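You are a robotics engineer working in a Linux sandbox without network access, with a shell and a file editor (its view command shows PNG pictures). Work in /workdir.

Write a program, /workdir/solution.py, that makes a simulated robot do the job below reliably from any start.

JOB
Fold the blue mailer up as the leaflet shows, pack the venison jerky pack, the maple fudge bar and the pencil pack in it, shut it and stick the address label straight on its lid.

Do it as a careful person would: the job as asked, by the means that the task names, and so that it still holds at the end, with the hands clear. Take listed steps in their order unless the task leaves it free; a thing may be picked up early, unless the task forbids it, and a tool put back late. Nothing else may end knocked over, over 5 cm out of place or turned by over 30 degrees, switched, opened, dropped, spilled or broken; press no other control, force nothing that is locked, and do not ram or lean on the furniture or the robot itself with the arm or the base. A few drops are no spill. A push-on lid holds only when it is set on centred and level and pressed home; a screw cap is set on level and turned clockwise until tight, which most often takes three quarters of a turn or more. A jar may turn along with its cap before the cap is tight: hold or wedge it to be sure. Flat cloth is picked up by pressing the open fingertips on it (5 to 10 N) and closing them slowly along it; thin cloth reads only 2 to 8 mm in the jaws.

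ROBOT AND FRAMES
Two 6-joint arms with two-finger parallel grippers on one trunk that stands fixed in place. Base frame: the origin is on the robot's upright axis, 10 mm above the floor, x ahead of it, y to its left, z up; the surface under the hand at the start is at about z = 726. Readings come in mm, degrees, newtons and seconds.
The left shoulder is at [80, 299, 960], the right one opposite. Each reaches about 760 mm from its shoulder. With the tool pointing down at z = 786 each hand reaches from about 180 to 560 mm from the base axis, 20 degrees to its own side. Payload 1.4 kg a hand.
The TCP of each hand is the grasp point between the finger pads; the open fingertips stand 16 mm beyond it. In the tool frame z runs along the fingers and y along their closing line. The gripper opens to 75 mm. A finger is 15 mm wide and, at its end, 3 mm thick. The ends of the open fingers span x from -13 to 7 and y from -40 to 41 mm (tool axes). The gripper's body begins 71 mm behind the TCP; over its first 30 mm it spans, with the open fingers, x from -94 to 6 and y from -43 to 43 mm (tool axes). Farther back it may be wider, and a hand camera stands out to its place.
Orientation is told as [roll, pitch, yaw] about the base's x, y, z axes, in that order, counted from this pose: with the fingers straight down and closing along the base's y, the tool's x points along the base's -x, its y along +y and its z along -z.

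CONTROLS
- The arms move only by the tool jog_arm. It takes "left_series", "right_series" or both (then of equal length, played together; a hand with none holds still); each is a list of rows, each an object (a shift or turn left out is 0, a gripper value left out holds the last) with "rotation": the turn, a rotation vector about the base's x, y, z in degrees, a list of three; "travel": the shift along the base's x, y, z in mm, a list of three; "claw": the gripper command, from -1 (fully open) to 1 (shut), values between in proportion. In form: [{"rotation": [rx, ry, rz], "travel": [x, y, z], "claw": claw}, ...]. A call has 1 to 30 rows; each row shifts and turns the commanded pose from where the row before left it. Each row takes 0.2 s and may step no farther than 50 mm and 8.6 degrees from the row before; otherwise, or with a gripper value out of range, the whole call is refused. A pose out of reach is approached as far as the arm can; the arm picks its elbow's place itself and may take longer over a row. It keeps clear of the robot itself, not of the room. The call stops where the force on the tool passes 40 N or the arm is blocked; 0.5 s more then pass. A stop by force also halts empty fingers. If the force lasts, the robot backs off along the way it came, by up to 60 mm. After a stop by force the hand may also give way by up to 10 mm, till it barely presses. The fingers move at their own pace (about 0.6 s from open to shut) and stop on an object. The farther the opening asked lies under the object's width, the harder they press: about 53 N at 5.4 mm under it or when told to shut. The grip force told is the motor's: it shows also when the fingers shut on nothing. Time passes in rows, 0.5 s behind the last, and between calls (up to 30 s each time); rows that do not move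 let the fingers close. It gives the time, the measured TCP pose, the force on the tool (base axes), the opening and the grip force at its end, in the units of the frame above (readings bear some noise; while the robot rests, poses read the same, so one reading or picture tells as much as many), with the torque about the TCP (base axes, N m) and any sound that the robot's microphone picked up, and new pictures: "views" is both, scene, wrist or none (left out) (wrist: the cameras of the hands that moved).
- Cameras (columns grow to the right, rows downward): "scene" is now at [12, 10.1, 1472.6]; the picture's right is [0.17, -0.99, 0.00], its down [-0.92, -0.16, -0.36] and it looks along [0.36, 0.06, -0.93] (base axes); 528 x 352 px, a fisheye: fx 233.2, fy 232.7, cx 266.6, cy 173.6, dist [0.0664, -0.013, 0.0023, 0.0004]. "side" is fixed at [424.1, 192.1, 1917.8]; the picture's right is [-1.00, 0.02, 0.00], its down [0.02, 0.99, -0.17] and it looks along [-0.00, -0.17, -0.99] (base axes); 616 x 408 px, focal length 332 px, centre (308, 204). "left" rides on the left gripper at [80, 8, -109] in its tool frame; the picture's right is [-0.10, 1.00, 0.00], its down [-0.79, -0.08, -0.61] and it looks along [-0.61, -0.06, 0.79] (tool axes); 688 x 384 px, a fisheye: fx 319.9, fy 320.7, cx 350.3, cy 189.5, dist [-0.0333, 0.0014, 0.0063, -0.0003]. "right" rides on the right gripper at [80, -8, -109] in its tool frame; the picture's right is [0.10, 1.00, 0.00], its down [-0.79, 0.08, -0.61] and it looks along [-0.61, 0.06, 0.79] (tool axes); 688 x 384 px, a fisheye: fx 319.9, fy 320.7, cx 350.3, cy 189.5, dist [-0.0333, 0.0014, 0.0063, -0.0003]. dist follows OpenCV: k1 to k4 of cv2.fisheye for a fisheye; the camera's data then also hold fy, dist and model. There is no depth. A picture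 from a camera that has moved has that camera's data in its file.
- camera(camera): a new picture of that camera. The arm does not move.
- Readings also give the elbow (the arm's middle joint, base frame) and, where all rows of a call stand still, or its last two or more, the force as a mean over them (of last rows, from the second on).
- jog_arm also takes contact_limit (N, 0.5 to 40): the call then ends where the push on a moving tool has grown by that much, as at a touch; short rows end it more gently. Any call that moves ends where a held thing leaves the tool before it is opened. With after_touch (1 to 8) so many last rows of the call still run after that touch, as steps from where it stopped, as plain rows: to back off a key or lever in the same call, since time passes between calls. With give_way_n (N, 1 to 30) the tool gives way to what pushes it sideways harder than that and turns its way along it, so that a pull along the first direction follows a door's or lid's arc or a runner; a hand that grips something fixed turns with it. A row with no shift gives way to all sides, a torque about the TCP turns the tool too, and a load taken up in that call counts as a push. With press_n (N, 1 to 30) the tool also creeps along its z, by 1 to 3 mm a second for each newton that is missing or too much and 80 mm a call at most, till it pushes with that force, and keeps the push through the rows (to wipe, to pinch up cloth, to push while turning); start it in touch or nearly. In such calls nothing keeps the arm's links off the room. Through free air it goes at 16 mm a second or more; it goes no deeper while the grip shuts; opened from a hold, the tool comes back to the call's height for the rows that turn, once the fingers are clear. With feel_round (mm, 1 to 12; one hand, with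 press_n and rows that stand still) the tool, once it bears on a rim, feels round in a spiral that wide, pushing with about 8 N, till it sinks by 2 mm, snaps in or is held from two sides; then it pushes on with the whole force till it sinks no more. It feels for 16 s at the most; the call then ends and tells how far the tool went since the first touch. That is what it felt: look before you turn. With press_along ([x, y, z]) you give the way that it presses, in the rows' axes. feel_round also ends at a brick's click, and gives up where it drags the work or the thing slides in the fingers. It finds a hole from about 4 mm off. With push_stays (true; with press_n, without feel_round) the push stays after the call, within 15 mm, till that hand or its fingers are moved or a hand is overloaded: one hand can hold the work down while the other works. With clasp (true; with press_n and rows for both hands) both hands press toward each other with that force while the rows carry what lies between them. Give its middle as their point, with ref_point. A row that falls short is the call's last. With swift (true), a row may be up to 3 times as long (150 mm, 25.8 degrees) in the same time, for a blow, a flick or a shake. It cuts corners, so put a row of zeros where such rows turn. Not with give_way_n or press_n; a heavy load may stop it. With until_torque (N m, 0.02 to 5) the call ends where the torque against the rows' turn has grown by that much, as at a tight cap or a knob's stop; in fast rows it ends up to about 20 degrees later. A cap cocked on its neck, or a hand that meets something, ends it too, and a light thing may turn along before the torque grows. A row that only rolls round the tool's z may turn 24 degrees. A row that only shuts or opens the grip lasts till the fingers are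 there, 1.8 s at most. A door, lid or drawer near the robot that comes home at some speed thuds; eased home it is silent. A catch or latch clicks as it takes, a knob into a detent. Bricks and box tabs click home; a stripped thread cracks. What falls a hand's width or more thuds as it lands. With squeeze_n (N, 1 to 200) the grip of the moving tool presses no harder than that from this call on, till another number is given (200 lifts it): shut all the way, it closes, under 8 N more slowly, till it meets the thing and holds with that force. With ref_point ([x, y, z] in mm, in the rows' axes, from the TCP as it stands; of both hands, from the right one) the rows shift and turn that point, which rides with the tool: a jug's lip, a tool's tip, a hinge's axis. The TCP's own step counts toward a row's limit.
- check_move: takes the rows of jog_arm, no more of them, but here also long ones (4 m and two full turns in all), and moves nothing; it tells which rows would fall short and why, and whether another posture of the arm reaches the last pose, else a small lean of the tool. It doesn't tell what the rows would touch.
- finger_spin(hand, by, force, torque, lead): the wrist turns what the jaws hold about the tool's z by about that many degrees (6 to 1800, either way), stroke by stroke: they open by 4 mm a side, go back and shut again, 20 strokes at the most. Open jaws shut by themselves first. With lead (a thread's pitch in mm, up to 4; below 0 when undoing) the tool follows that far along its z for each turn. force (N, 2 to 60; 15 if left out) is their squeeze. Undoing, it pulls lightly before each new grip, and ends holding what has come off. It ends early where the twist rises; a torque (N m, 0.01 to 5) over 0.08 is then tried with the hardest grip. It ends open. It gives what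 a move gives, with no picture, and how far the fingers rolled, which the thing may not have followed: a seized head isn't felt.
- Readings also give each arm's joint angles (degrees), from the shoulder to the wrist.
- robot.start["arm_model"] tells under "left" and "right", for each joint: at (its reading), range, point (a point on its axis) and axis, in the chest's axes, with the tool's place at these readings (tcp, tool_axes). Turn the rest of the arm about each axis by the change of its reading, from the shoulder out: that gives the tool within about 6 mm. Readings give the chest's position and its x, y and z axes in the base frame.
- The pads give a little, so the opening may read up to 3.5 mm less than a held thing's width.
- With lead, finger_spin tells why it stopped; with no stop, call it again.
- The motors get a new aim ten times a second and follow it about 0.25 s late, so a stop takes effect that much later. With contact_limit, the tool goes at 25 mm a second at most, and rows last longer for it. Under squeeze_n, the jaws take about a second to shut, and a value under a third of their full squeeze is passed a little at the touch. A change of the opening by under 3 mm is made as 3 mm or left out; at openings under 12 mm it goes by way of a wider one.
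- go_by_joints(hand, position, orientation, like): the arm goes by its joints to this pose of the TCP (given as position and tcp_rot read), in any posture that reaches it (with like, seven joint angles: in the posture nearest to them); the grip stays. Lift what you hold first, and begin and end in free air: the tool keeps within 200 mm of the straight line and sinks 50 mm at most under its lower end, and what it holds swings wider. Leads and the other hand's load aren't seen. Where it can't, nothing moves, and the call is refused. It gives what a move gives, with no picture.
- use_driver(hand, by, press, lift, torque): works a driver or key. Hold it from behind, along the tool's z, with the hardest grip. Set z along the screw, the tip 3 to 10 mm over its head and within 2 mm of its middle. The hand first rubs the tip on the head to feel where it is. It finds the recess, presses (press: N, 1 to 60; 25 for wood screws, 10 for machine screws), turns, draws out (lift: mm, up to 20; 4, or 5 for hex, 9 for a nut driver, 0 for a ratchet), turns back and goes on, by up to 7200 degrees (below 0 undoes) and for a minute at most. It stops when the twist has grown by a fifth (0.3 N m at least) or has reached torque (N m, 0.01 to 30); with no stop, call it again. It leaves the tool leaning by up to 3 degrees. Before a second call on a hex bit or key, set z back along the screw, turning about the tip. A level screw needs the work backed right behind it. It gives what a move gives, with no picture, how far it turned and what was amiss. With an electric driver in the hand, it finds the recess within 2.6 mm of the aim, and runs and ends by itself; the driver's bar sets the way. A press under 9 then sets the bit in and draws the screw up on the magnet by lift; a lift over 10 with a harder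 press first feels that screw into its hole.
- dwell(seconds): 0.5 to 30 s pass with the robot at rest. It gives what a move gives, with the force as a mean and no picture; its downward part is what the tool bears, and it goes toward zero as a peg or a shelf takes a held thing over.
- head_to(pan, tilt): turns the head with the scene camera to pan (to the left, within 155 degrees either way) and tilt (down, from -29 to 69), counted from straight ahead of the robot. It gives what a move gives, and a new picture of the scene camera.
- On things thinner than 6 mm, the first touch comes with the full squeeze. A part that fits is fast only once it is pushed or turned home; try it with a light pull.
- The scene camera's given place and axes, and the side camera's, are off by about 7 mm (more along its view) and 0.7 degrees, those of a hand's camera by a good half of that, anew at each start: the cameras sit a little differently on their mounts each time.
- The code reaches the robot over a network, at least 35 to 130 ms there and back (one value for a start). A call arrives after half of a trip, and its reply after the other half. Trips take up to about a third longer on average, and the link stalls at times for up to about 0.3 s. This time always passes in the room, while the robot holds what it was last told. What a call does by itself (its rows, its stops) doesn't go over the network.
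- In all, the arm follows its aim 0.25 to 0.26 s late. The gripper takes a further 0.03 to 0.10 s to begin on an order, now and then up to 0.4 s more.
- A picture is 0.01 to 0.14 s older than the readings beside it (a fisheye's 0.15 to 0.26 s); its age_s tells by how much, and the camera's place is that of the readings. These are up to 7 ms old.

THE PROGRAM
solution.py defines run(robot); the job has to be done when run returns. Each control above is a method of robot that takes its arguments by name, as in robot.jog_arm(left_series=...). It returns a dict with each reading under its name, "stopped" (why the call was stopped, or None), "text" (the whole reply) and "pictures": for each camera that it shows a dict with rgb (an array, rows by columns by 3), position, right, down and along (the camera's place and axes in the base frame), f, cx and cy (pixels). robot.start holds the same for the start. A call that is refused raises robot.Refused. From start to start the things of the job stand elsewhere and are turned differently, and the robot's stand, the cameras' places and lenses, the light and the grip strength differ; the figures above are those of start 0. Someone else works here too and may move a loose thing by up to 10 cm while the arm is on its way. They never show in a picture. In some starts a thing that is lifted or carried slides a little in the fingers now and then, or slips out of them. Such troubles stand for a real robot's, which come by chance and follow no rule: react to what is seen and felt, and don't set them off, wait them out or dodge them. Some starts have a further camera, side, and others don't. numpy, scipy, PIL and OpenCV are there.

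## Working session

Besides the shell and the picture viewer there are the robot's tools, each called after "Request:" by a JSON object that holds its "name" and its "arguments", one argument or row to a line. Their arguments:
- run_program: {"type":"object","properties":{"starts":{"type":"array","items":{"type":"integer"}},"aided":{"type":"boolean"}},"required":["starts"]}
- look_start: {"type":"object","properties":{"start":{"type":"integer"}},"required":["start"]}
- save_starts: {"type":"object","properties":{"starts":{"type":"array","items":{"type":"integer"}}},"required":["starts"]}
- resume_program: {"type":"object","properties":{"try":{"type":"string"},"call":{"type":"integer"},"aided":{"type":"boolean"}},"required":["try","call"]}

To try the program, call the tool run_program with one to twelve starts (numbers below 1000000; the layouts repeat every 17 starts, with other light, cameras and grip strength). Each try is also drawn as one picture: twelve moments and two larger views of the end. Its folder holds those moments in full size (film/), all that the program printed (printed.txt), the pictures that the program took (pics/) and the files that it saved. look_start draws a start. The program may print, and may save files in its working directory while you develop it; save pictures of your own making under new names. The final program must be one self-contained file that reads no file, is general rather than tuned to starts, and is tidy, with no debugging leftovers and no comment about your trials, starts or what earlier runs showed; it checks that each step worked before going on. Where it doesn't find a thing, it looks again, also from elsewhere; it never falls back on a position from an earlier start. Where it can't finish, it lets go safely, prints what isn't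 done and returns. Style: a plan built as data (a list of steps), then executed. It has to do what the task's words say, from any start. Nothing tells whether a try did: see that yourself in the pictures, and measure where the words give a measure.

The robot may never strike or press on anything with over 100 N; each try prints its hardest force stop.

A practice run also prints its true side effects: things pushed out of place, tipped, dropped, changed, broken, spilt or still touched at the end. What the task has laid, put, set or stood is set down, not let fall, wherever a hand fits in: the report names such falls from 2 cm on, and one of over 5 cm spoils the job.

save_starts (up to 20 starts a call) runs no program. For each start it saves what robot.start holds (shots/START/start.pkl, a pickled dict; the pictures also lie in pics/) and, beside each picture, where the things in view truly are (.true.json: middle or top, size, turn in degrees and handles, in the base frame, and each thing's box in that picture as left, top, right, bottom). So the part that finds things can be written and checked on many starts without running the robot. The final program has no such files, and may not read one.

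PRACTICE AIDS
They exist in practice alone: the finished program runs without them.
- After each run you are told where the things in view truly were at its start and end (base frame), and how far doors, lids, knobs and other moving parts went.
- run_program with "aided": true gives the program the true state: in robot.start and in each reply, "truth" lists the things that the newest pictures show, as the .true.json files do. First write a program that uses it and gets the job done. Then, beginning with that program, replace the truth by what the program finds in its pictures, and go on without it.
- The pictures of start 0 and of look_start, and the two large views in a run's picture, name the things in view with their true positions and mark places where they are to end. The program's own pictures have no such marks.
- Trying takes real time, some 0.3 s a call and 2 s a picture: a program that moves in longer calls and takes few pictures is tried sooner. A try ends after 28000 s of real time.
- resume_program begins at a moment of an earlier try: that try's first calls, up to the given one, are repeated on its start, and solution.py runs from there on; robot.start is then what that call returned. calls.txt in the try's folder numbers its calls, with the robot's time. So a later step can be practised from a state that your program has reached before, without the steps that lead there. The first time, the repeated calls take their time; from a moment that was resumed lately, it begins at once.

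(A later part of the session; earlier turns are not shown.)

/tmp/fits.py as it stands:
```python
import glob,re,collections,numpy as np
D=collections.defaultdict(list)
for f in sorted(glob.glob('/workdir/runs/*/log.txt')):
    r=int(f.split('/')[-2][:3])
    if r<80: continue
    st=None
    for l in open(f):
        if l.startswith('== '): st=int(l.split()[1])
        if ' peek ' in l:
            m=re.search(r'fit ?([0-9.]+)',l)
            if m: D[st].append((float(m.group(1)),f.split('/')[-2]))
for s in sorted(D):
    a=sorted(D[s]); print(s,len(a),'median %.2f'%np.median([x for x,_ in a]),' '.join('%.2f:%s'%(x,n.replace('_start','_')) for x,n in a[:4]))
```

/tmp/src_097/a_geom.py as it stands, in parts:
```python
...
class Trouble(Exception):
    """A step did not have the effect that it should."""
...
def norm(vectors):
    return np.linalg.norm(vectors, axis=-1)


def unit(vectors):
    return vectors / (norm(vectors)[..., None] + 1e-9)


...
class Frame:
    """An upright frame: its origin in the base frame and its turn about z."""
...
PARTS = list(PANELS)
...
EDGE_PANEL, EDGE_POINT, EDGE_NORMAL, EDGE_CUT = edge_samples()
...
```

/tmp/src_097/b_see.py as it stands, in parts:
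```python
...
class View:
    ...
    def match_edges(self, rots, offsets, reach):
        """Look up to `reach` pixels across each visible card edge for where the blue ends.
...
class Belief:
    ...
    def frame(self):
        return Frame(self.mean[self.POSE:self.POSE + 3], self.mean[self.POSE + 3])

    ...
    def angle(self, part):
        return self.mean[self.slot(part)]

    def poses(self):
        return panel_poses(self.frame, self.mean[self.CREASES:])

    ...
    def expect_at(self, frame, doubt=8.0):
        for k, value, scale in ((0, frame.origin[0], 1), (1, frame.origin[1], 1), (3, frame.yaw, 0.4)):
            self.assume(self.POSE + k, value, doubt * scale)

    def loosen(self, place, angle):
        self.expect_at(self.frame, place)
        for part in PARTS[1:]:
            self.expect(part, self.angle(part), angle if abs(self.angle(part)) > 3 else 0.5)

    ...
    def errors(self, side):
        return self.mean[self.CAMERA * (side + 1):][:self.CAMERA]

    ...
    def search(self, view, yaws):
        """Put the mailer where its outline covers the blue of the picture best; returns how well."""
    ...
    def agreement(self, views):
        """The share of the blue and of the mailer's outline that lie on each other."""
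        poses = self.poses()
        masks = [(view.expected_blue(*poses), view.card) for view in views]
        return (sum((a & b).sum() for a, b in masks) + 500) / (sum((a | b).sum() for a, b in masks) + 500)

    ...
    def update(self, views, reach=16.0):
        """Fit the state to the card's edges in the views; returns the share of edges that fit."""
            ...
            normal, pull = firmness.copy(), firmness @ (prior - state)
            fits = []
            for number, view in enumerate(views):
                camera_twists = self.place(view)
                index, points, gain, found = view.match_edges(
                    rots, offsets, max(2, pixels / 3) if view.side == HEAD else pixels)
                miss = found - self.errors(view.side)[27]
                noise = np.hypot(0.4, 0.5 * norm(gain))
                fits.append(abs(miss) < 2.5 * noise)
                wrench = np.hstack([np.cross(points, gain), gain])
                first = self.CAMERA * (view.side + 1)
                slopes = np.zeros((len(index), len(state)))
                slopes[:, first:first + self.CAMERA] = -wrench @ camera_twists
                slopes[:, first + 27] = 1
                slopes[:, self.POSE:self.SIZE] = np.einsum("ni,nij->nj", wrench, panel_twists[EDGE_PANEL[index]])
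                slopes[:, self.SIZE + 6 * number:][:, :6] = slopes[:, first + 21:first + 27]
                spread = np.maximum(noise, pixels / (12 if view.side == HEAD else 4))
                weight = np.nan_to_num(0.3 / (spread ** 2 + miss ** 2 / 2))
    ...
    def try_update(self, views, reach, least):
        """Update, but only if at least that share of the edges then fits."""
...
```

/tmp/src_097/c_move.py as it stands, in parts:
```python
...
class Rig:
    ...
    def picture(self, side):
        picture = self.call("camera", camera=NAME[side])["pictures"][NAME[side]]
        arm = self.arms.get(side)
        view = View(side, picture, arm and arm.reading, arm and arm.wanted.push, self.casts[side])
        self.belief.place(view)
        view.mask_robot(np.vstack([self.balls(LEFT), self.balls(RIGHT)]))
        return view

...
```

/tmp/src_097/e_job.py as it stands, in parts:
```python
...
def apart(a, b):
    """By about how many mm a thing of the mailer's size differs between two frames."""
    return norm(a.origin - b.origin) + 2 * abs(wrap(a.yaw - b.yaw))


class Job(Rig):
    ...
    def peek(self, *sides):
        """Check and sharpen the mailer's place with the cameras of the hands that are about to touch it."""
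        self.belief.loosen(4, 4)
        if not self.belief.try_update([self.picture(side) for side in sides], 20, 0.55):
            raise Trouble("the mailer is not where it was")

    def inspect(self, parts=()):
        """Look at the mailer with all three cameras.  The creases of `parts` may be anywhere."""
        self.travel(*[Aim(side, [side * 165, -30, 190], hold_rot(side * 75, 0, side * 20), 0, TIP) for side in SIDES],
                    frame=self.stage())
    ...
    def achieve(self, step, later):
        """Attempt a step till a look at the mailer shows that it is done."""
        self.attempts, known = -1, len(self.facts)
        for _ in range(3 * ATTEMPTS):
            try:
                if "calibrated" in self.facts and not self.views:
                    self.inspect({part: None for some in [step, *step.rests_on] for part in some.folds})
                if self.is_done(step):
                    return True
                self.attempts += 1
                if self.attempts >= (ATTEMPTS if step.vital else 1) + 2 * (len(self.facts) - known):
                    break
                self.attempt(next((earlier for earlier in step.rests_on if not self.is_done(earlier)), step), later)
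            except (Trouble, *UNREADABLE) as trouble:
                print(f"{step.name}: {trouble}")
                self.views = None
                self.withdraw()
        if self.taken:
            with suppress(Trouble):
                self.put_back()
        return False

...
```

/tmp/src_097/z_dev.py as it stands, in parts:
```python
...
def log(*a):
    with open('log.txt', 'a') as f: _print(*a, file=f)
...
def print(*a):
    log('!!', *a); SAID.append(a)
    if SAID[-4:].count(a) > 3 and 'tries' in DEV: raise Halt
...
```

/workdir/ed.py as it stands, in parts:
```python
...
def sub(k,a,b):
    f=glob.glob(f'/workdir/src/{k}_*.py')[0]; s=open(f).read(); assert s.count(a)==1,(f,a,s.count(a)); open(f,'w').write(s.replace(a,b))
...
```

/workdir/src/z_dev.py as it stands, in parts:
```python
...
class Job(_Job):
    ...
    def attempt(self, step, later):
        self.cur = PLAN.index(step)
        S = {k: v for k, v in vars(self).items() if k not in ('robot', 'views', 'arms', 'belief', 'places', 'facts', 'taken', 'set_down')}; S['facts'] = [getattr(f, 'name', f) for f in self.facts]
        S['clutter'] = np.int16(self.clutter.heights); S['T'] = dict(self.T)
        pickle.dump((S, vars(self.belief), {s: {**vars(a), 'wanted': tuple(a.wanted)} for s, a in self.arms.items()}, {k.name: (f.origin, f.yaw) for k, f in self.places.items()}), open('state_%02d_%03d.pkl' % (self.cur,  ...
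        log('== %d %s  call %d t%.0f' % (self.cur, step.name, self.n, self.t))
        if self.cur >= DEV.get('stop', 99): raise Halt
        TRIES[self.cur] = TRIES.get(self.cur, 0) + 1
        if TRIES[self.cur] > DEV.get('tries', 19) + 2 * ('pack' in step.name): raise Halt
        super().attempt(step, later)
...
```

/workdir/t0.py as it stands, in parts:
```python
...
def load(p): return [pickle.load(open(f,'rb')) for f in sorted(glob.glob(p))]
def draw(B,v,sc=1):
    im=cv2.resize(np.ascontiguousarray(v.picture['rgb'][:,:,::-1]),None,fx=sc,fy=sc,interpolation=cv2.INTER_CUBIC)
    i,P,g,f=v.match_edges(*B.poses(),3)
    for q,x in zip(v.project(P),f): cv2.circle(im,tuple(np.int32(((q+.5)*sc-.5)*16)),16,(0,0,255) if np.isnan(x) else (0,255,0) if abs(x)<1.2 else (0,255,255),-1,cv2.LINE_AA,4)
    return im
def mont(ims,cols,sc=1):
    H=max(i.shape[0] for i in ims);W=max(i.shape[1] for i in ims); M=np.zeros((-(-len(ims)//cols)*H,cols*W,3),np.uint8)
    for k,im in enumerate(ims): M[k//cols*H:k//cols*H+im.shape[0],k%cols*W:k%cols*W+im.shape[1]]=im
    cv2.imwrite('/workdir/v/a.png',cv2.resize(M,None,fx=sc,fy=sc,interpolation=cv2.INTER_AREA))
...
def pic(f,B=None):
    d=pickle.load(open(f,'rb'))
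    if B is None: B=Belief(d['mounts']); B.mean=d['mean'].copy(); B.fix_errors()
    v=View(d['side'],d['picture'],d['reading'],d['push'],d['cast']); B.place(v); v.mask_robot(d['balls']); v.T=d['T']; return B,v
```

```bash
cd /workdir && sed -i 's/st=None/st=-1/' /tmp/fits.py && ./py /tmp/fits.py; grep -n "^== 16" runs/099_start3009/log.txt | head -1; awk '/^== 16/{p=1} p' runs/099_start3009/log.txt | grep "peek\|inspect\|!!" | cut -c1-200 | head -40
```

```text
-1 1 median 0.99 0.99:081_37
1 163 median 0.86 0.74:084_1009 0.75:080_40 0.75:084_1009 0.75:084_1009
2 135 median 0.89 0.83:080_35 0.85:080_34 0.86:080_46 0.87:080_34
3 144 median 0.91 0.69:080_37 0.69:083_71 0.69:088_2029 0.74:082_63
4 129 median 0.92 0.69:083_84 0.73:080_40 0.76:080_40 0.78:097_2039
5 100 median 0.90 0.80:084_1011 0.81:091_2001 0.88:083_97 0.88:084_1011
6 85 median 0.96 0.92:084_1016 0.92:088_2001 0.94:082_63 0.94:084_1011
7 100 median 0.93 0.73:095_2042 0.81:095_2036 0.85:082_59 0.87:084_1011
8 85 median 0.95 0.93:082_67 0.93:083_80 0.93:084_1011 0.93:084_1016
9 350 median 0.94 0.35:095_2041 0.68:088_2001 0.73:095_2041 0.80:095_2031
11 130 median 0.93 0.74:084_1011 0.79:083_70 0.79:088_2000 0.79:091_2001
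12 1 median 0.92 0.92:083_84
13 96 median 0.95 0.85:082_60 0.85:084_1018 0.87:090_2012 0.88:090_2012
14 82 median 0.95 0.86:084_1018 0.86:089_2012 0.87:082_60 0.88:088_2006
15 86 median 0.95 0.30:088_2000 0.86:084_1018 0.86:090_2012 0.87:082_60
16 167 median 0.87 0.39:099_3009 0.40:099_3009 0.41:099_3009 0.43:099_3009
17 80 median 0.98 0.70:088_2000 0.92:083_81 0.93:082_67 0.93:095_2042
18 79 median 0.99 0.82:083_84 0.87:082_63 0.87:088_2012 0.89:080_34
19 98 median 0.99 0.06:080_39 0.09:080_40 0.13:080_50 0.17:080_38
21 92 median 0.91 0.58:088_2000 0.59:097_2039 0.65:088_2000 0.65:088_2000
318:== 16 lead the lid's wings into the box  call 345 t659
   349 peek [364.6  22.5 743.2 -89.5] err [-2.4  2.5 -1.8  0.5]  fit 0.86
   359 inspect 0.92 [416.9  -8.6 743.2 -89. ] err [-1.1  1.4 -1.8  0. ]  fit 0.94
   363 peek [416.9  -8.6 743.2 -89. ] err [-1.1  1.4 -1.8  0. ]  fit 0.41
!! lead the lid's wings into the box: the mailer is not where it was
   371 inspect 0.92 [416.8  -8.9 743.2 -89. ] err [-1.2  1.1 -1.8  0. ]  fit 0.95
   375 peek [416.8  -8.9 743.2 -89. ] err [-1.2  1.1 -1.8  0. ]  fit 0.54
!! lead the lid's wings into the box: the mailer is not where it was
   383 inspect 0.92 [416.3  -8.2 743.2 -88.9] err [-1.7  1.8 -1.8  0.1]  fit 0.94
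   387 peek [416.3  -8.2 743.2 -88.9] err [-1.7  1.8 -1.8  0.1]  fit 0.45
!! lead the lid's wings into the box: the mailer is not where it was
   395 inspect 0.92 [416.8  -8.2 743.2 -88.9] err [-1.2  1.8 -1.8  0.1]  fit 0.94
   399 peek [416.8  -8.2 743.2 -88.9] err [-1.2  1.8 -1.8  0.1]  fit 0.53
!! lead the lid's wings into the box: the mailer is not where it was
   407 inspect 0.92 [415.9  -8.8 743.2 -89. ] err [-2.1  1.2 -1.8  0. ]  fit 0.94
   411 peek [415.9  -8.8 743.2 -89. ] err [-2.1  1.2 -1.8  0. ]  fit 0.43
!! lead the lid's wings into the box: the mailer is not where it was
   419 inspect 0.93 [416.2  -9.1 743.2 -88.9] err [-1.8  0.9 -1.8  0.1]  fit 0.95
   423 peek [416.2  -9.1 743.2 -88.9] err [-1.8  0.9 -1.8  0.1]  fit 0.39
!! lead the lid's wings into the box: the mailer is not where it was
   431 inspect 0.92 [416.5  -8.8 743.2 -88.9] err [-1.5  1.2 -1.8  0.1]  fit 0.93
   435 peek [416.5  -8.8 743.2 -88.9] err [-1.5  1.2 -1.8  0.1]  fit 0.50
!! lead the lid's wings into the box: the mailer is not where it was
   443 inspect 0.92 [416.3  -8.9 743.2 -89. ] err [-1.7  1.1 -1.8 -0. ]  fit 0.93
   447 peek [416.3  -8.9 743.2 -89. ] err [-1.7  1.1 -1.8 -0. ]  fit 0.52
!! lead the lid's wings into the box: the mailer is not where it was
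   455 inspect 0.92 [415.9  -8.8 743.2 -89. ] err [-2.1  1.2 -1.8 -0. ]  fit 0.95
   459 peek [415.9  -8.8 743.2 -89. ] err [-2.1  1.2 -1.8 -0. ]  fit 0.40
!! lead the lid's wings into the box: the mailer is not where it was
   467 inspect 0.92 [416.1  -9.3 743.2 -89. ] err [-1.9  0.7 -1.8 -0. ]  fit 0.95
!! END t817 clicks 2 ven[-3, 6, 10] y0 t0 map[-2, 5, 26] y0 t0 pen[-1, 4, 42] y0 t0 add[367, -124, 74] y-5 t0 rlw=0 l=0 tf=0 llw=-1
!! Not done: lead the lid's wings into the box
!! Not done: crease the tuck flap
!! Not done: bend the tuck flap farther
!! Not done: tuck the flap in
!! Not done: press the lid shut
!! Not done: stick the address label on the lid
!! Not done: leave the lid shut
```

```bash
cd /workdir && cat >> /tmp/fits.py <<'E'
for s in (16,19,21):
    print(s,' '.join('%.2f:%s'%(x,n.replace('_start','_')) for x,n in sorted(D[s])[:26]))
E
./py /tmp/fits.py | tail -3; sed -n 110,135p src/b_see.py; python3 show.py 099_3009 4 0.9 -e 362-363 422-423
```

```text
16 0.39:099_3009 0.40:099_3009 0.41:099_3009 0.43:099_3009 0.45:099_3009 0.50:099_3009 0.51:097_2039 0.52:091_2018 0.52:099_3009 0.53:099_3009 0.54:099_3009 0.58:088_2000 0.59:080_39 0.60:082_67 0.60:095_2036 0.62:082_56 0.63:083_80 0.65:084_1011 0.65:091_2018 0.66:080_40 0.66:082_63 0.66:084_1004 0.66:097_2052 0.67:082_60 0.68:088_2008 0.69:084_1015
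19 0.06:080_39 0.09:080_40 0.13:080_50 0.17:080_38 0.37:080_38 0.84:080_40 0.91:080_38 0.91:080_50 0.92:080_39 0.92:080_50 0.92:088_2000 0.93:080_50 0.94:080_50 0.94:083_81 0.94:083_84 0.95:082_67 0.95:095_2042 0.96:095_2033 0.97:095_2032 0.97:095_2046 0.98:080_35 0.98:080_50 0.98:082_58 0.98:082_59 0.98:082_60 0.98:083_70
21 0.58:088_2000 0.59:097_2039 0.65:088_2000 0.65:088_2000 0.77:091_2000 0.78:082_67 0.80:082_56 0.80:091_2011 0.80:095_2032 0.82:080_50 0.84:083_81 0.84:083_84 0.86:091_2011 0.87:083_70 0.87:084_1010 0.87:084_1016 0.88:083_71 0.88:088_2003 0.89:084_1004 0.89:091_2013 0.89:095_2031 0.89:095_2033 0.89:095_2044 0.90:082_55 0.90:082_57 0.90:082_62
        along = np.einsum("nij,nj->ni", slope, np.cross(rot[:, :, 2], outward))
        normal = unit(along[:, ::-1] * [1, -1])
        normal *= np.sign(np.einsum("ni,nij,nj->n", normal, slope, across))[:, None]
        gain = np.einsum("ni,nij->nj", normal, slope)
        scale = norm(gain)

        def depth_at(pixels_out):
            return card_depth(self.eye, unit(middle + across * (pixels_out / scale)[:, None] - self.eye), rots, offsets)

        rim = -CARD * scale * (face * across).sum(1) * EDGE_CUT
        free = np.isinf(depth_at(0.5 * scale)) & np.isinf(depth_at(CARD * scale + 2))
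        on_card = ~free & (rim > 0.9) & (depth_at(0 * scale) > norm(middle - self.eye) - 4)
        backed = np.isfinite(depth_at(-np.maximum(rim, 0) / 2 - 3))
        index = np.flatnonzero((free | on_card) & backed & self.shows(points))

        steps = np.arange(-reach - 3, reach + 3.1, 0.5)
        line = pixels[index, None] + steps[:, None] * normal[index, None]
        blueness = self.sample(self.blueness, line)
        fall = -np.gradient(self.sample(self.contrast, line), axis=1)
        before, peak, after = fall[:, 5:-7], fall[:, 6:-6], fall[:, 7:-5]
        inner, outer = blueness[:, 1:-11], np.minimum(blueness[:, 8:-4], blueness[:, 10:-2])
        limit = np.where(free[index, None], 0.3 * inner, inner - 0.12)
        valid = (inner > 0.17) & (outer < limit) & (peak > 1.5) & (peak >= before) & (peak > after)
        places = steps[6:-6] + 0.25 * (before - after) / np.minimum(before - 2 * peak + after, -1e-3)
        places += np.where(free, 0, np.hypot(rim / 2, 0.9) - rim / 2)[index, None]
        best = np.where(valid, abs(places), np.inf).argmin(1)
```

View /workdir/v/a.png

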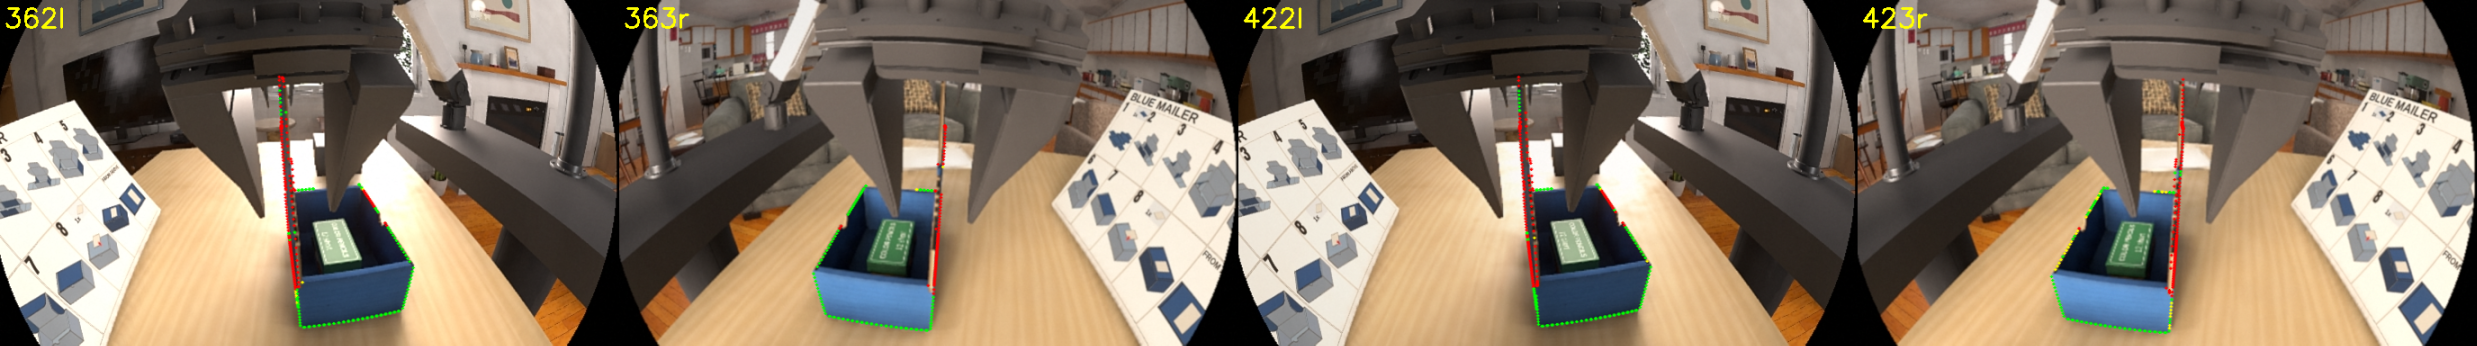

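```bash
cd /workdir && grep " peek " runs/088_start2000/log.txt | tail -5 | cut -c1-160; grep " peek " runs/088_start2029/log.txt | grep "fit 0.[0-7]" | cut -c1-160; grep " peek " runs/088_start2000/log.txt | grep "fit 0.[0-5]" | cut -c1-160; n=$(grep " peek " runs/088_start2000/log.txt | tail -5 | grep "fit 0.58" | tail -1 | awk '{print $1}'); python3 show.py 097_2039 3 0.9 -e 520 088_2000 $n 091_2018 $(grep " peek " runs/091_start2018/log.txt | grep "fit 0.52" | awk '{print $1}'); grep -n "try_update\|\.update(" src/[b-f]_*.py; grep -n "def loosen" -A12 src/b_see.py; grep -n "confirmed" src/*.py
```

```text
   448 peek [421.6  -8.2 725.3 -89.3] err [-4.4 -0.2 -1.7 -0.3] tf 1/34 lfe 86/90 lbe 86/90 rbe 114/90 fit 0.70
   465 peek [422.   -8.3 725.3 -89. ] err [-4.  -0.3 -1.7 -0. ] lfe 86/90 lbe 86/90 llw 85/88 rbe 114/90 rlw 76/88 fit 0.92
   485 peek [409.  -22.  725.3 -88.4] err [-3.   0.  -1.7  0.6] l 90/68 tf 89/104 lfe 81/90 lbe 82/90 llw 85/89 rbe 114/90 rlw 74/89 fit 0.65
   500 peek [393.8 -21.4 725.3 -81.5] err [-3.2  0.6 -1.7  0.5] l 90/68 tf 89/104 lfe 83/90 lbe 83/90 llw 85/89 rbe 114/90 rlw 74/89 fit 0.65
   523 peek [377.1 -23.9 725.3 -74.9] err [-2.9 -0.9 -1.7  0.1] l 89/68 tf 87/104 lfe 84/90 lbe 82/90 llw 85/89 rbe 114/90 rlw 73/89 fit 0.58
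   100 peek [ 340.4  -69.4  743.  -108.9] err [-2.6 -0.4 -1.   0.1]  fit 0.69
   370 peek [ 418.7   93.6  725.3 -102.5] err [29.7 60.6 -1.7  6.5] riw 90/87 fit 0.30
   396 peek [ 386.2   32.2  725.3 -108.5] err [-2.8 -0.8 -1.7  0.5] lfe 80/90 lbe 84/90 rbe 113/90 riw 90/87 fit 0.58
   523 peek [377.1 -23.9 725.3 -74.9] err [-2.9 -0.9 -1.7  0.1] l 89/68 tf 87/104 lfe 84/90 lbe 82/90 llw 85/89 rbe 114/90 rlw 73/89 fit 0.58
src/b_see.py:343:    def try_update(self, views, reach, least):
src/b_see.py:346:        fitted = self.update(views, reach) >= least
src/e_job.py:133:            if self.belief.search(view, np.arange(-180, 180, 12)) > 0.3 and self.belief.update([view], 24) > 0.6:
src/e_job.py:166:                fits.append(belief.try_update([view], 50 if sum(fits) < 3 else 20, 0.7))
src/e_job.py:187:        self.places.update({thing: frame for thing in things if (frame := self.spot(thing, view))})
src/e_job.py:217:        vars(frame).update(vars(seen))  # the acts that follow refer to this very frame
src/e_job.py:226:        if not self.belief.try_update([self.picture(side) for side in sides], 20, 0.55):
src/e_job.py:242:                belief.update(views, 30)
src/e_job.py:246:            fit, agreement = belief.update(views, 24), belief.agreement(views)
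202:    def loosen(self, place, angle):
203-        self.expect_at(self.frame, place)
204-        for part in PARTS[1:]:
205-            self.expect(part, self.angle(part), angle if abs(self.angle(part)) > 3 else 0.5)
206-
207-    def fix_errors(self):
208-        for slot in [*range(self.POSE), self.POSE + 2]:
209-            self.assume(slot, self.mean[slot], 1e-3)
210-
211-    def errors(self, side):
212-        return self.mean[self.CAMERA * (side + 1):][:self.CAMERA]
213-
214-    def error_terms(self, side, joints, push):
src/e_job.py:115:        self.confirmed = None  # a place at which a hand's camera missed a thing, and a second look found it
src/e_job.py:210:        elif frame is self.confirmed:
src/e_job.py:214:            self.confirmed = self.places[thing] if norm(self.places[thing].origin - frame.origin) < 12 else None
src/e_job.py:441:        self.confirmed = None
```

View /workdir/v/a.png

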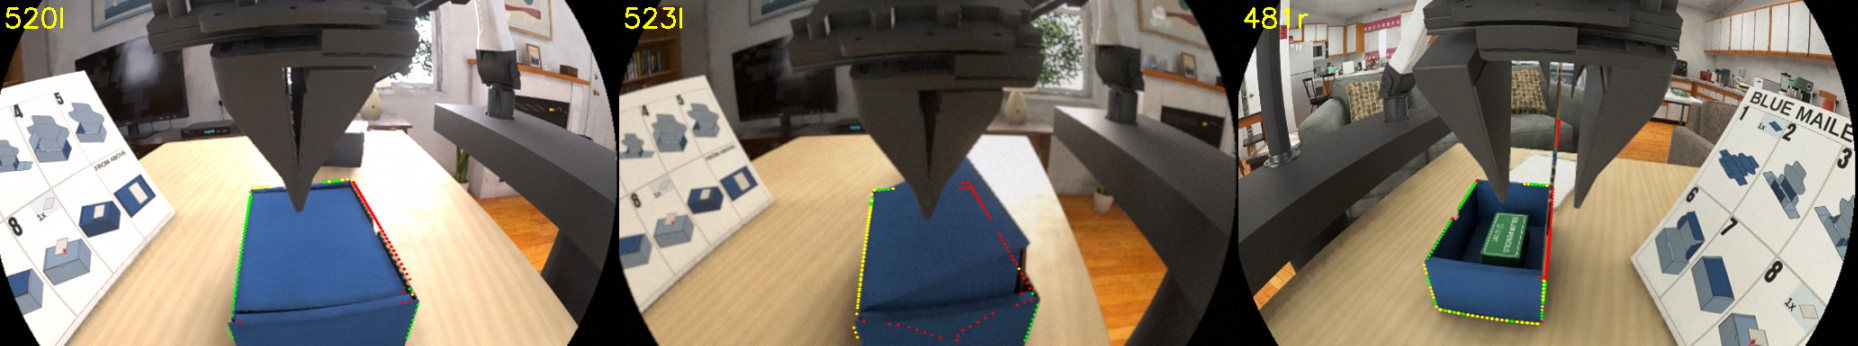

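```bash
cd /workdir && cat > /tmp/e1.py <<'E'
from ed import *
sub('b','''                fits.append(abs(miss) < 2.5 * noise)
''','''                facing = (unit(points - view.eye) * rots[EDGE_PANEL[index], :, 2]).sum(1)
                fits.append((abs(miss) < 2.5 * noise)[abs(facing) > EDGE_ON])
''')
E
./py /tmp/e1.py; sed -n 1,19p src/b_see.py; nproc; cat > pe.py <<'E'
"""audit of peeks: fit share for several EDGE_ON values, true and displaced"""
import os; os.environ['OMP_NUM_THREADS']='1'
import t0,re,collections,multiprocessing as mp
from t0 import *
cv2.setNumThreads(1)
def cases():
    for f in sorted(glob.glob('/workdir/runs/*/log.txt')):
        d=f[:-8]
        if int(d.split('/')[-1][:3]) not in (91,95,97,99): continue
        st=None
        for l in open(f):
            if l.startswith('== '): st=int(l.split()[1]); call=int(re.search(r'call (\d+)',l).group(1))
            if ' peek ' in l and st is not None: yield d,st,call,int(l.split()[0]),float(l.split()[-1])
def one(c):
    d,st,call,n,fit=c; fs=[f for k in (n-1,n) for f in glob.glob(d+'/p%03d?.pkl'%k)+glob.glob(d+'/p%03d_?.pkl'%k)]
    sf=glob.glob(d+'/state_%02d_%03d.pkl'%(st,call))
    if not fs or not sf: return None
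    cov=pickle.load(open(sf[0],'rb'))[1]['cov']; out=[]
    rng=np.random.default_rng(n); a=rng.uniform(0,6.3); r=rng.uniform(30,100); sh=np.r_[r*np.cos(a),r*np.sin(a),0]
    for shift in (0*sh,sh):
        for e in (-1,0.1,0.17):
            t0.EDGE_ON=e
            B,v=pic(fs[0]); V=[v]+[pic(f,B)[1] for f in fs[1:]]; B.cov=cov.copy(); o=B.frame.origin.copy()
            B.expect_at(Frame(o+shift,B.frame.yaw),4); B.loosen(4,4)
            out+=[B.update(V,20)]
        out+=[norm(B.frame.origin-o)]
    return (d.split('/')[-1],st,n,fit,*out)
if __name__=='__main__':
    with mp.Pool() as p: R=[r for r in p.map(one,list(cases()),4) if r]
    pickle.dump(R,open('/tmp/pe.pkl','wb'))
    for st in sorted({r[1] for r in R}):
        A=np.array([r[3:] for r in R if r[1]==st]); off=A[A[:,8]>10]
        print(st,len(A),'lowest true',*[np.sort(A[:,k])[:3] for k in (1,2,3)],'displaced & not found',len(off),'passing',[(off[:,k]>=0.55).sum() for k in (5,6,7)])
E
time ./py pe.py
```

```text
# ---------------------------------------------------------------- pictures

MAP_PITCH = 4.0
MAP = np.dstack(np.meshgrid(np.arange(100, 900, MAP_PITCH), np.arange(-720, 720, MAP_PITCH), 0, indexing="ij"))


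def grown(mask, pixels):
    """The mask grown by so many pixels, or shrunk where that is negative."""
    kernel = cv2.getStructuringElement(cv2.MORPH_ELLIPSE, (2 * abs(pixels) + 1,) * 2)
    return (cv2.dilate if pixels > 0 else cv2.erode)(np.uint8(mask), kernel) > 0


class View:
    """One picture, with the camera's place as far as it is known."""

    def __init__(self, side, picture, reading=None, push=None, cast=1.0):
        self.side, self.picture, self.reading, self.push = side, picture, reading, push
        gains = np.array([cast, 1, 1 / cast])
2
1 56 lowest true [0.79 0.79 0.81] [0.79 0.79 0.81] [0.79 0.79 0.81] displaced & not found 56 passing [np.int64(0), np.int64(0), np.int64(0)]
2 43 lowest true [0.87 0.88 0.88] [0.87 0.88 0.88] [0.87 0.88 0.88] displaced & not found 37 passing [np.int64(0), np.int64(0), np.int64(0)]
3 51 lowest true [0.79 0.79 0.8 ] [0.82 0.83 0.83] [0.83 0.83 0.84] displaced & not found 49 passing [np.int64(0), np.int64(0), np.int64(0)]
4 52 lowest true [0.78 0.81 0.82] [0.8  0.81 0.83] [0.8  0.81 0.83] displaced & not found 36 passing [np.int64(0), np.int64(0), np.int64(0)]
5 42 lowest true [0.81 0.88 0.88] [0.85 0.88 0.88] [0.85 0.88 0.88] displaced & not found 35 passing [np.int64(0), np.int64(0), np.int64(0)]
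6 35 lowest true [0.94 0.95 0.95] [0.94 0.95 0.95] [0.94 0.95 0.95] displaced & not found 34 passing [np.int64(0), np.int64(0), np.int64(0)]
7 39 lowest true [0.73 0.81 0.89] [0.74 0.82 0.89] [0.74 0.82 0.88] displaced & not found 39 passing [np.int64(0), np.int64(0), np.int64(0)]
8 35 lowest true [0.93 0.93 0.94] [0.93 0.93 0.94] [0.93 0.93 0.94] displaced & not found 32 passing [np.int64(0), np.int64(0), np.int64(0)]
9 143 lowest true [0.35 0.73 0.8 ] [0.35 0.79 0.83] [0.35 0.79 0.83] displaced & not found 130 passing [np.int64(1), np.int64(1), np.int64(1)]
11 52 lowest true [0.79 0.83 0.85] [0.8  0.84 0.86] [0.82 0.84 0.86] displaced & not found 52 passing [np.int64(0), np.int64(0), np.int64(0)]
13 37 lowest true [0.89 0.89 0.9 ] [0.9  0.9  0.91] [0.9  0.9  0.91] displaced & not found 32 passing [np.int64(0), np.int64(0), np.int64(0)]
14 31 lowest true [0.9  0.91 0.91] [0.9  0.91 0.91] [0.9  0.92 0.92] displaced & not found 28 passing [np.int64(0), np.int64(0), np.int64(0)]
15 33 lowest true [0.89 0.89 0.9 ] [0.9  0.9  0.91] [0.9  0.91 0.91] displaced & not found 32 passing [np.int64(1), np.int64(1), np.int64(1)]
16 71 lowest true [0.39 0.4  0.41] [0.49 0.53 0.54] [0.49 0.53 0.54] displaced & not found 71 passing [np.int64(3), np.int64(0), np.int64(0)]
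17 32 lowest true [0.93 0.96 0.97] [0.93 0.97 0.97] [0.93 0.97 0.97] displaced & not found 32 passing [np.int64(0), np.int64(0), np.int64(0)]
18 32 lowest true [0.89 0.89 0.89] [0.87 0.87 0.88] [0.87 0.87 0.88] displaced & not found 31 passing [np.int64(4), np.int64(4), np.int64(4)]
19 33 lowest true [0.95 0.96 0.97] [0.95 0.96 0.96] [0.95 0.96 0.96] displaced & not found 32 passing [np.int64(0), np.int64(0), np.int64(0)]
21 39 lowest true [0.59 0.77 0.8 ] [0.59 0.77 0.8 ] [0.54 0.72 0.76] displaced & not found 39 passing [np.int64(3), np.int64(3), np.int64(1)]
real	6m24.015s
user	12m38.356s
sys	0m1.752s
```

```bash
cd /workdir && cat > /tmp/q.py <<'E'
import t0,collections
from t0 import *
R=pickle.load(open('/tmp/pe.pkl','rb')); t0.EDGE_ON=0.1; ims=[]
for r in sorted([r for r in R if r[1]==16],key=lambda r:r[5])[:6]+sorted([r for r in R if r[1]==21],key=lambda r:r[5])[:1]:
    d='/workdir/runs/'+r[0]; n=r[2]; fs=[f for k in (n-1,n) for f in glob.glob(d+'/p%03d?.pkl'%k)+glob.glob(d+'/p%03d_?.pkl'%k)]
    sf=[f for f in sorted(glob.glob(d+'/state_%02d_*.pkl'%r[1])) if int(f[-7:-4])<n][-1]
    B,v=pic(fs[0]); V=[v]+[pic(f,B)[1] for f in fs[1:]]; B.cov=pickle.load(open(sf,'rb'))[1]['cov']; B.loosen(4,4); a0=B.agreement(V); fit=B.update(V,20)
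    print(r[:3],'fit %.2f agree %.2f %.2f'%(fit,a0,B.agreement(V)),{p:round(B.angle(p),1) for p in('back','lid',('wing',1),('wing',-1))})
    for v in V:
        rots,off=B.poses(); i,P,g,f=v.match_edges(rots,off,2.5); fa=abs((unit(P-v.eye)*rots[EDGE_PANEL[i],:,2]).sum(1))
        ok=abs(f-B.errors(v.side)[27])<2.5*np.hypot(.4,.5*norm(g))
        print('   ',[(PARTS[k],int((EDGE_PANEL[i]==k).sum()),int(ok[EDGE_PANEL[i]==k].sum()),round(float(fa[EDGE_PANEL[i]==k].mean()),2)) for k in np.unique(EDGE_PANEL[i])])
        if len(ims)<4: ims.append(cv2.rotate(draw(B,v,2),1)[130:768,480:900])
mont(ims,4)
E
./py /tmp/q.py
```

```text
('099_start3009', 16, 423) fit 0.49 agree 0.76 0.77 {'back': np.float64(90.6), 'lid': np.float64(-0.8), ('wing', 1): np.float64(0.4), ('wing', -1): np.float64(-1.5)}
    [('base', 53, 31, 0.71), ('front', 30, 0, 0.3), ('back', 32, 12, 0.04), ('lid', 9, 0, 0.05), ('tuck', 21, 5, 0.04), (('back ear', -1), 1, 0, 0.71), (('wing', -1), 26, 0, 0.03), (('outer', -1), 41, 24, 0.59), (('wing', 1), 31, 0, 0.02), (('outer', 1), 22, 6, 0.85), (('ridge', 1), 7, 5, 0.47)]
    [('base', 42, 35, 0.71), ('front', 30, 23, 0.27), ('back', 21, 16, 0.01), (('wing', -1), 20, 0, 0.03), (('outer', -1), 24, 19, 0.87), (('ridge', -1), 9, 7, 0.45), (('front ear', 1), 10, 0, 0.66), (('back ear', 1), 10, 0, 0.69), (('outer', 1), 47, 22, 0.63)]
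('099_start3009', 16, 363) fit 0.53 agree 0.75 0.77 {'back': np.float64(90.3), 'lid': np.float64(-0.5), ('wing', 1): np.float64(0.4), ('wing', -1): np.float64(-1.4)}
    [('base', 53, 31, 0.71), ('front', 30, 4, 0.3), ('back', 31, 9, 0.03), ('lid', 13, 0, 0.04), ('tuck', 25, 6, 0.04), (('back ear', -1), 1, 0, 0.71), (('wing', -1), 26, 1, 0.02), (('outer', -1), 42, 27, 0.58), (('wing', 1), 31, 0, 0.02), (('outer', 1), 22, 6, 0.83), (('ridge', 1), 7, 5, 0.49)]
    [('base', 42, 32, 0.71), ('front', 30, 29, 0.28), ('back', 20, 13, 0.01), (('wing', -1), 15, 0, 0.02), (('outer', -1), 24, 17, 0.87), (('ridge', -1), 9, 7, 0.43), (('front ear', 1), 10, 0, 0.66), (('back ear', 1), 10, 0, 0.69), (('outer', 1), 47, 22, 0.65)]
('099_start3009', 16, 411) fit 0.54 agree 0.75 0.77 {'back': np.float64(90.3), 'lid': np.float64(-0.7), ('wing', 1): np.float64(0.3), ('wing', -1): np.float64(-1.7)}
    [('base', 53, 39, 0.71), ('front', 30, 1, 0.29), ('back', 31, 19, 0.03), ('lid', 12, 1, 0.04), ('tuck', 23, 10, 0.04), (('front ear', -1), 10, 0, 0.67), (('back ear', -1), 10, 0, 0.7), (('wing', -1), 26, 3, 0.02), (('outer', -1), 42, 41, 0.61), (('wing', 1), 31, 0, 0.02), (('outer', 1), 22, 4, 0.84), (('ridge', 1), 7, 4, 0.48)]
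    [('base', 46, 35, 0.71), ('front', 30, 29, 0.28), ('back', 24, 16, 0.01), ('lid', 10, 0, 0.02), ('tuck', 9, 0, 0.01), (('wing', -1), 31, 0, 0.03), (('outer', -1), 23, 15, 0.86), (('ridge', -1), 8, 6, 0.46), (('front ear', 1), 10, 0, 0.66), (('back ear', 1), 10, 0, 0.69), (('wing', 1), 8, 0, 0.02), (('outer', 1), 47, 21, 0.64)]
('099_start3009', 16, 387) fit 0.54 agree 0.75 0.77 {'back': np.float64(90.6), 'lid': np.float64(-0.6), ('wing', 1): np.float64(0.4), ('wing', -1): np.float64(-1.5)}
    [('base', 54, 34, 0.71), ('front', 30, 2, 0.31), ('back', 32, 14, 0.04), ('lid', 9, 0, 0.05), ('tuck', 28, 7, 0.05), (('back ear', -1), 9, 0, 0.7), (('wing', -1), 26, 0, 0.04), (('outer', -1), 40, 34, 0.6), (('wing', 1), 31, 0, 0.02), (('outer', 1), 21, 5, 0.84), (('ridge', 1), 6, 4, 0.49)]
    [('base', 42, 39, 0.71), ('front', 30, 15, 0.28), ('back', 20, 18, 0.01), (('wing', -1), 7, 0, 0.02), (('outer', -1), 24, 20, 0.87), (('ridge', -1), 9, 7, 0.45), (('front ear', 1), 10, 0, 0.66), (('back ear', 1), 10, 0, 0.7), (('outer', 1), 47, 22, 0.65)]
('099_start3009', 16, 459) fit 0.55 agree 0.75 0.77 {'back': np.float64(90.5), 'lid': np.float64(-1.0), ('wing', 1): np.float64(0.3), ('wing', -1): np.float64(-1.6)}
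    [('base', 53, 37, 0.71), ('front', 30, 11, 0.31), ('back', 31, 15, 0.03), ('lid', 12, 0, 0.04), ('tuck', 28, 10, 0.04), (('front ear', -1), 10, 0, 0.67), (('back ear', -1), 10, 0, 0.7), (('wing', -1), 26, 2, 0.02), (('outer', -1), 42, 42, 0.61), (('wing', 1), 31, 0, 0.02), (('outer', 1), 21, 5, 0.84), (('ridge', 1), 7, 5, 0.49)]
    [('base', 47, 22, 0.71), ('front', 30, 29, 0.3), ('back', 26, 1, 0.02), ('lid', 9, 0, 0.02), ('tuck', 12, 0, 0.02), (('wing', -1), 31, 0, 0.03), (('outer', -1), 23, 7, 0.86), (('ridge', -1), 8, 7, 0.46), (('front ear', 1), 10, 0, 0.66), (('back ear', 1), 10, 0, 0.69), (('wing', 1), 16, 0, 0.02), (('outer', 1), 47, 25, 0.64)]
('097_start2039', 16, 393) fit 0.63 agree 0.90 0.84 {'back': np.float64(92.6), 'lid': np.float64(0.1), ('wing', 1): np.float64(0.3), ('wing', -1): np.float64(0.3)}
    [('base', 51, 44, 0.72), ('front', 30, 28, 0.3), ('back', 30, 23, 0.05), ('lid', 7, 0, 0.08), ('tuck', 11, 0, 0.08), (('front ear', -1), 9, 0, 0.67), (('back ear', -1), 9, 0, 0.69), (('wing', -1), 22, 4, 0.11), (('outer', -1), 45, 20, 0.62), (('wing', 1), 31, 0, 0.04), (('outer', 1), 20, 15, 0.84), (('ridge', 1), 5, 3, 0.48)]
    [('base', 51, 43, 0.7), ('front', 30, 29, 0.29), ('back', 30, 23, 0.05), ('lid', 6, 0, 0.08), ('tuck', 14, 0, 0.08), (('wing', -1), 31, 0, 0.04), (('outer', -1), 20, 17, 0.85), (('ridge', -1), 5, 4, 0.47), (('front ear', 1), 10, 0, 0.67), (('back ear', 1), 9, 0, 0.7), (('wing', 1), 22, 5, 0.1), (('outer', 1), 44, 20, 0.64)]
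('097_start2039', 21, 520) fit 0.59 agree 0.96 0.97 {'back': np.float64(91.4), 'lid': np.float64(86.1), ('wing', 1): np.float64(87.8), ('wing', -1): np.float64(87.0)}
    [('front', 2, 2, 0.38), ('back', 31, 31, 0.16), ('lid', 67, 35, 0.53), ('tuck', 31, 0, 0.27), (('front ear', -1), 2, 0, 0.61), (('back ear', -1), 1, 0, 0.62), (('outer', -1), 11, 11, 0.55), (('wing', 1), 4, 4, 0.88), (('outer', 1), 8, 8, 0.89), (('ridge', 1), 6, 6, 0.44)]
```

View /workdir/v/a.png

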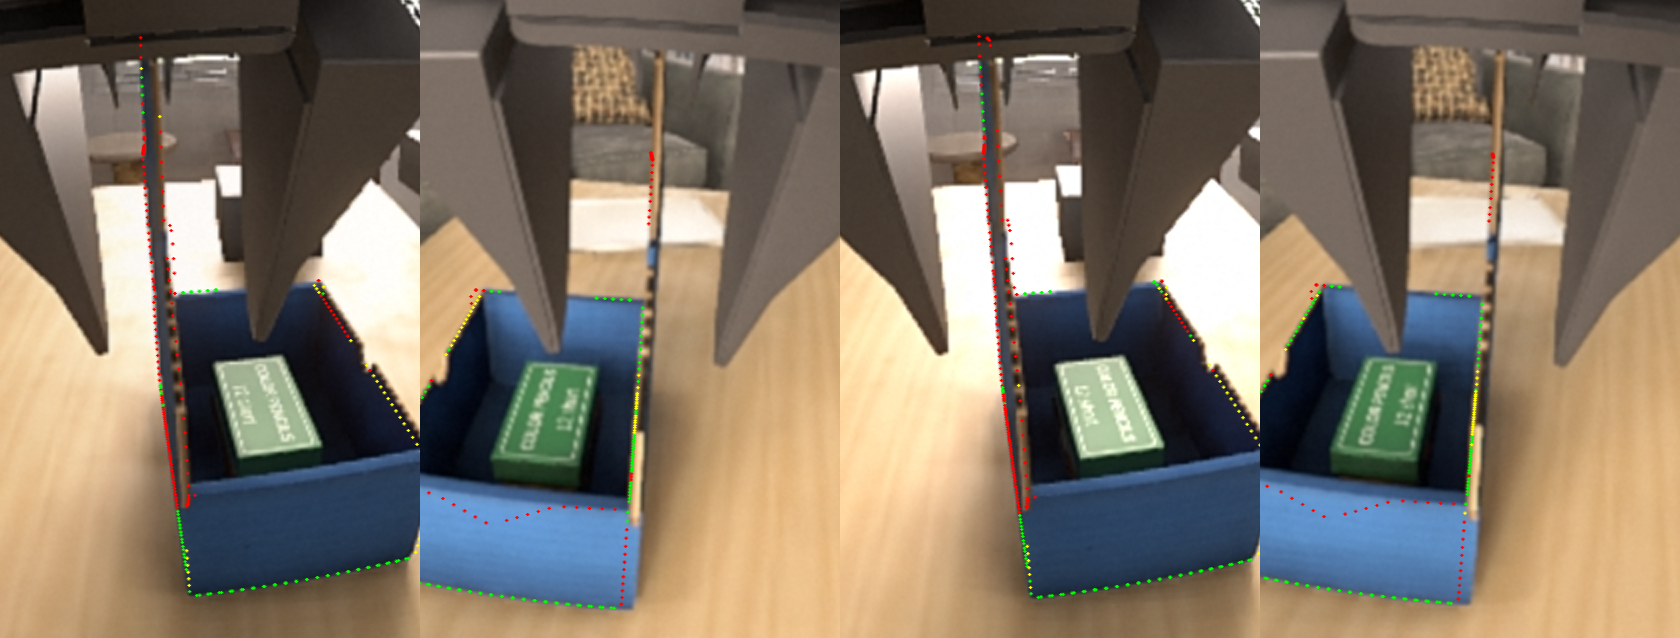

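```bash
cd /workdir && grep -n "^def apart" -A4 src/*.py; grep -n "def frame" -B1 -A4 src/b_see.py; sed -n 104,120p src/e_job.py; cat > /tmp/e1.py <<'E'
from ed import *
sub('b','''MAP_PITCH = 4.0
''','''EDGE_ON = 0.1  # the sine of the flattest angle at which a panel's blue face still shows
MAP_PITCH = 4.0
''')
sub('e','''        """Check and sharpen the mailer's place with the cameras of the hands that are about to touch it."""
        self.belief.loosen(4, 4)
        if not self.belief.try_update([self.picture(side) for side in sides], 20, 0.55):
            raise Trouble("the mailer is not where it was")
''','''        """Check and sharpen the mailer's place with the cameras of the hands that are about to touch it.
        Their view counts for less each time that a look with all three cameras has proved its doubt idle."""
        idle = sum(apart(frame, self.belief.frame) < 8 for frame in self.doubted)
        self.belief.loosen(4, 4)
        if not self.belief.try_update([self.picture(side) for side in sides], 20, 0.4 if idle else 0.55) and idle < 3:
            self.doubted.append(self.belief.frame)
            raise Trouble("the mailer does not show where it was")
''')
sub('e','''        self.confirmed = None  # a place''','''        self.doubted = []  # the places at which the hands' cameras missed the mailer during this step
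        self.confirmed = None  # a place''')
sub('e','''        self.attempts, known = -1, len(self.facts)
''','''        self.attempts, self.doubted, known = -1, [], len(self.facts)
''')
sub('z',"""'facts', 'taken', 'set_down')}""","""'facts', 'taken', 'set_down', 'doubted')}""")
E
./py /tmp/e1.py; diff -r src /tmp/src_097 | grep -c '^[<>]'
cat > /tmp/iq.py <<'E'
import glob,re
L=[]
for f in sorted(glob.glob('/workdir/runs/*/log.txt')):
    if int(f.split('/')[-2][:3])<84: continue
    st=-1
    for l in open(f):
        if l.startswith('== '): st=int(l.split()[1])
        if ' inspect ' in l: L.append((min(float(l.split()[2]),float(l.split()[-1])+.1),f.split('/')[-2].replace('_start','_'),st))
L.sort(); print(len(L),' '.join('%.2f:%s:%d'%x for x in L[:30]))
E
./py /tmp/iq.py; python3 mk.py from=099_3009:16.1 stop=17
```

```text
src/e_job.py:105:def apart(a, b):
src/e_job.py-106-    """By about how many mm a thing of the mailer's size differs between two frames."""
src/e_job.py-107-    return norm(a.origin - b.origin) + 2 * abs(wrap(a.yaw - b.yaw))
src/e_job.py-108-
src/e_job.py-109-
173-    @property
174:    def frame(self):
175-        return Frame(self.mean[self.POSE:self.POSE + 3], self.mean[self.POSE + 3])
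176-
177-    @property
178-    def table(self):

def apart(a, b):
    """By about how many mm a thing of the mailer's size differs between two frames."""
    return norm(a.origin - b.origin) + 2 * abs(wrap(a.yaw - b.yaw))


class Job(Rig):
    def __init__(self, robot):
        super().__init__(robot)
        self.table = None
        self.places = {}
        self.confirmed = None  # a place at which a hand's camera missed a thing, and a second look found it
        self.facts = set()
        self.set_down = set()  # the things that were let go of in their places
        self.attempts = 0  # at the present step, before the present one
        self.taken = None  # the hold on a thing that is being carried
        self.earlier = self.views = None  # the belief and the pictures of the last look at the mailer
18
1440 0.15:088_2000:15 0.18:088_2000:14 0.23:088_2000:13 0.24:088_2000:15 0.24:088_2000:15 0.27:088_2000:16 0.31:088_2000:16 0.31:088_2003:16 0.42:088_2000:11 0.42:095_2041:9 0.42:095_2041:9 0.42:095_2041:9 0.42:095_2041:9 0.42:095_2041:9 0.42:095_2041:9 0.42:095_2041:9 0.42:095_2041:9 0.42:095_2041:9 0.42:095_2041:9 0.42:095_2041:9 0.42:095_2041:9 0.42:095_2041:9 0.42:095_2041:9 0.43:095_2041:9 0.43:095_2041:9 0.43:095_2041:9 0.43:095_2041:9 0.43:095_2041:9 0.43:095_2041:9 0.43:095_2041:9
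resume 099_start3009 call 371
```

```bash
cd /workdir && grep -n "^class Frame" -A8 src/a_geom.py; sed -i "s/^L.sort(); /L=[x for x in L if x[1] not in ('088_2000','095_2041')]; L.sort(); /" /tmp/iq.py; ./py /tmp/iq.py
```

```text
91:class Frame:
92-    """An upright frame: its origin in the base frame and its turn about z."""
93-
94-    def __init__(self, origin, yaw):
95-        self.origin, self.yaw, self.axes = np.array(origin, float), yaw, rot_z(yaw)
96-
97-    def to_base(self, points):
98-        return self.origin + np.asarray(points, float) @ self.axes.T
99-
1373 0.31:088_2003:16 0.84:088_2009:9 0.84:097_2052:9 0.87:087_1013:16 0.87:095_2046:18 0.89:095_2046:21 0.90:088_2003:15 0.90:091_2001:18 0.90:091_2025:18 0.90:095_2031:18 0.90:095_2035:9 0.91:084_1015:9 0.91:088_2003:9 0.91:088_2003:13 0.91:088_2003:14 0.91:088_2003:16 0.91:088_2009:13 0.91:088_2009:14 0.91:088_2009:15 0.91:088_2009:16 0.91:088_2012:15 0.91:088_2029:21 0.91:089_2012:14 0.91:090_2012:13 0.91:090_2012:13 0.91:095_2033:18 0.91:095_2042:18 0.91:095_2046:21 0.91:099_3009:15 0.92:084_1011:16
```

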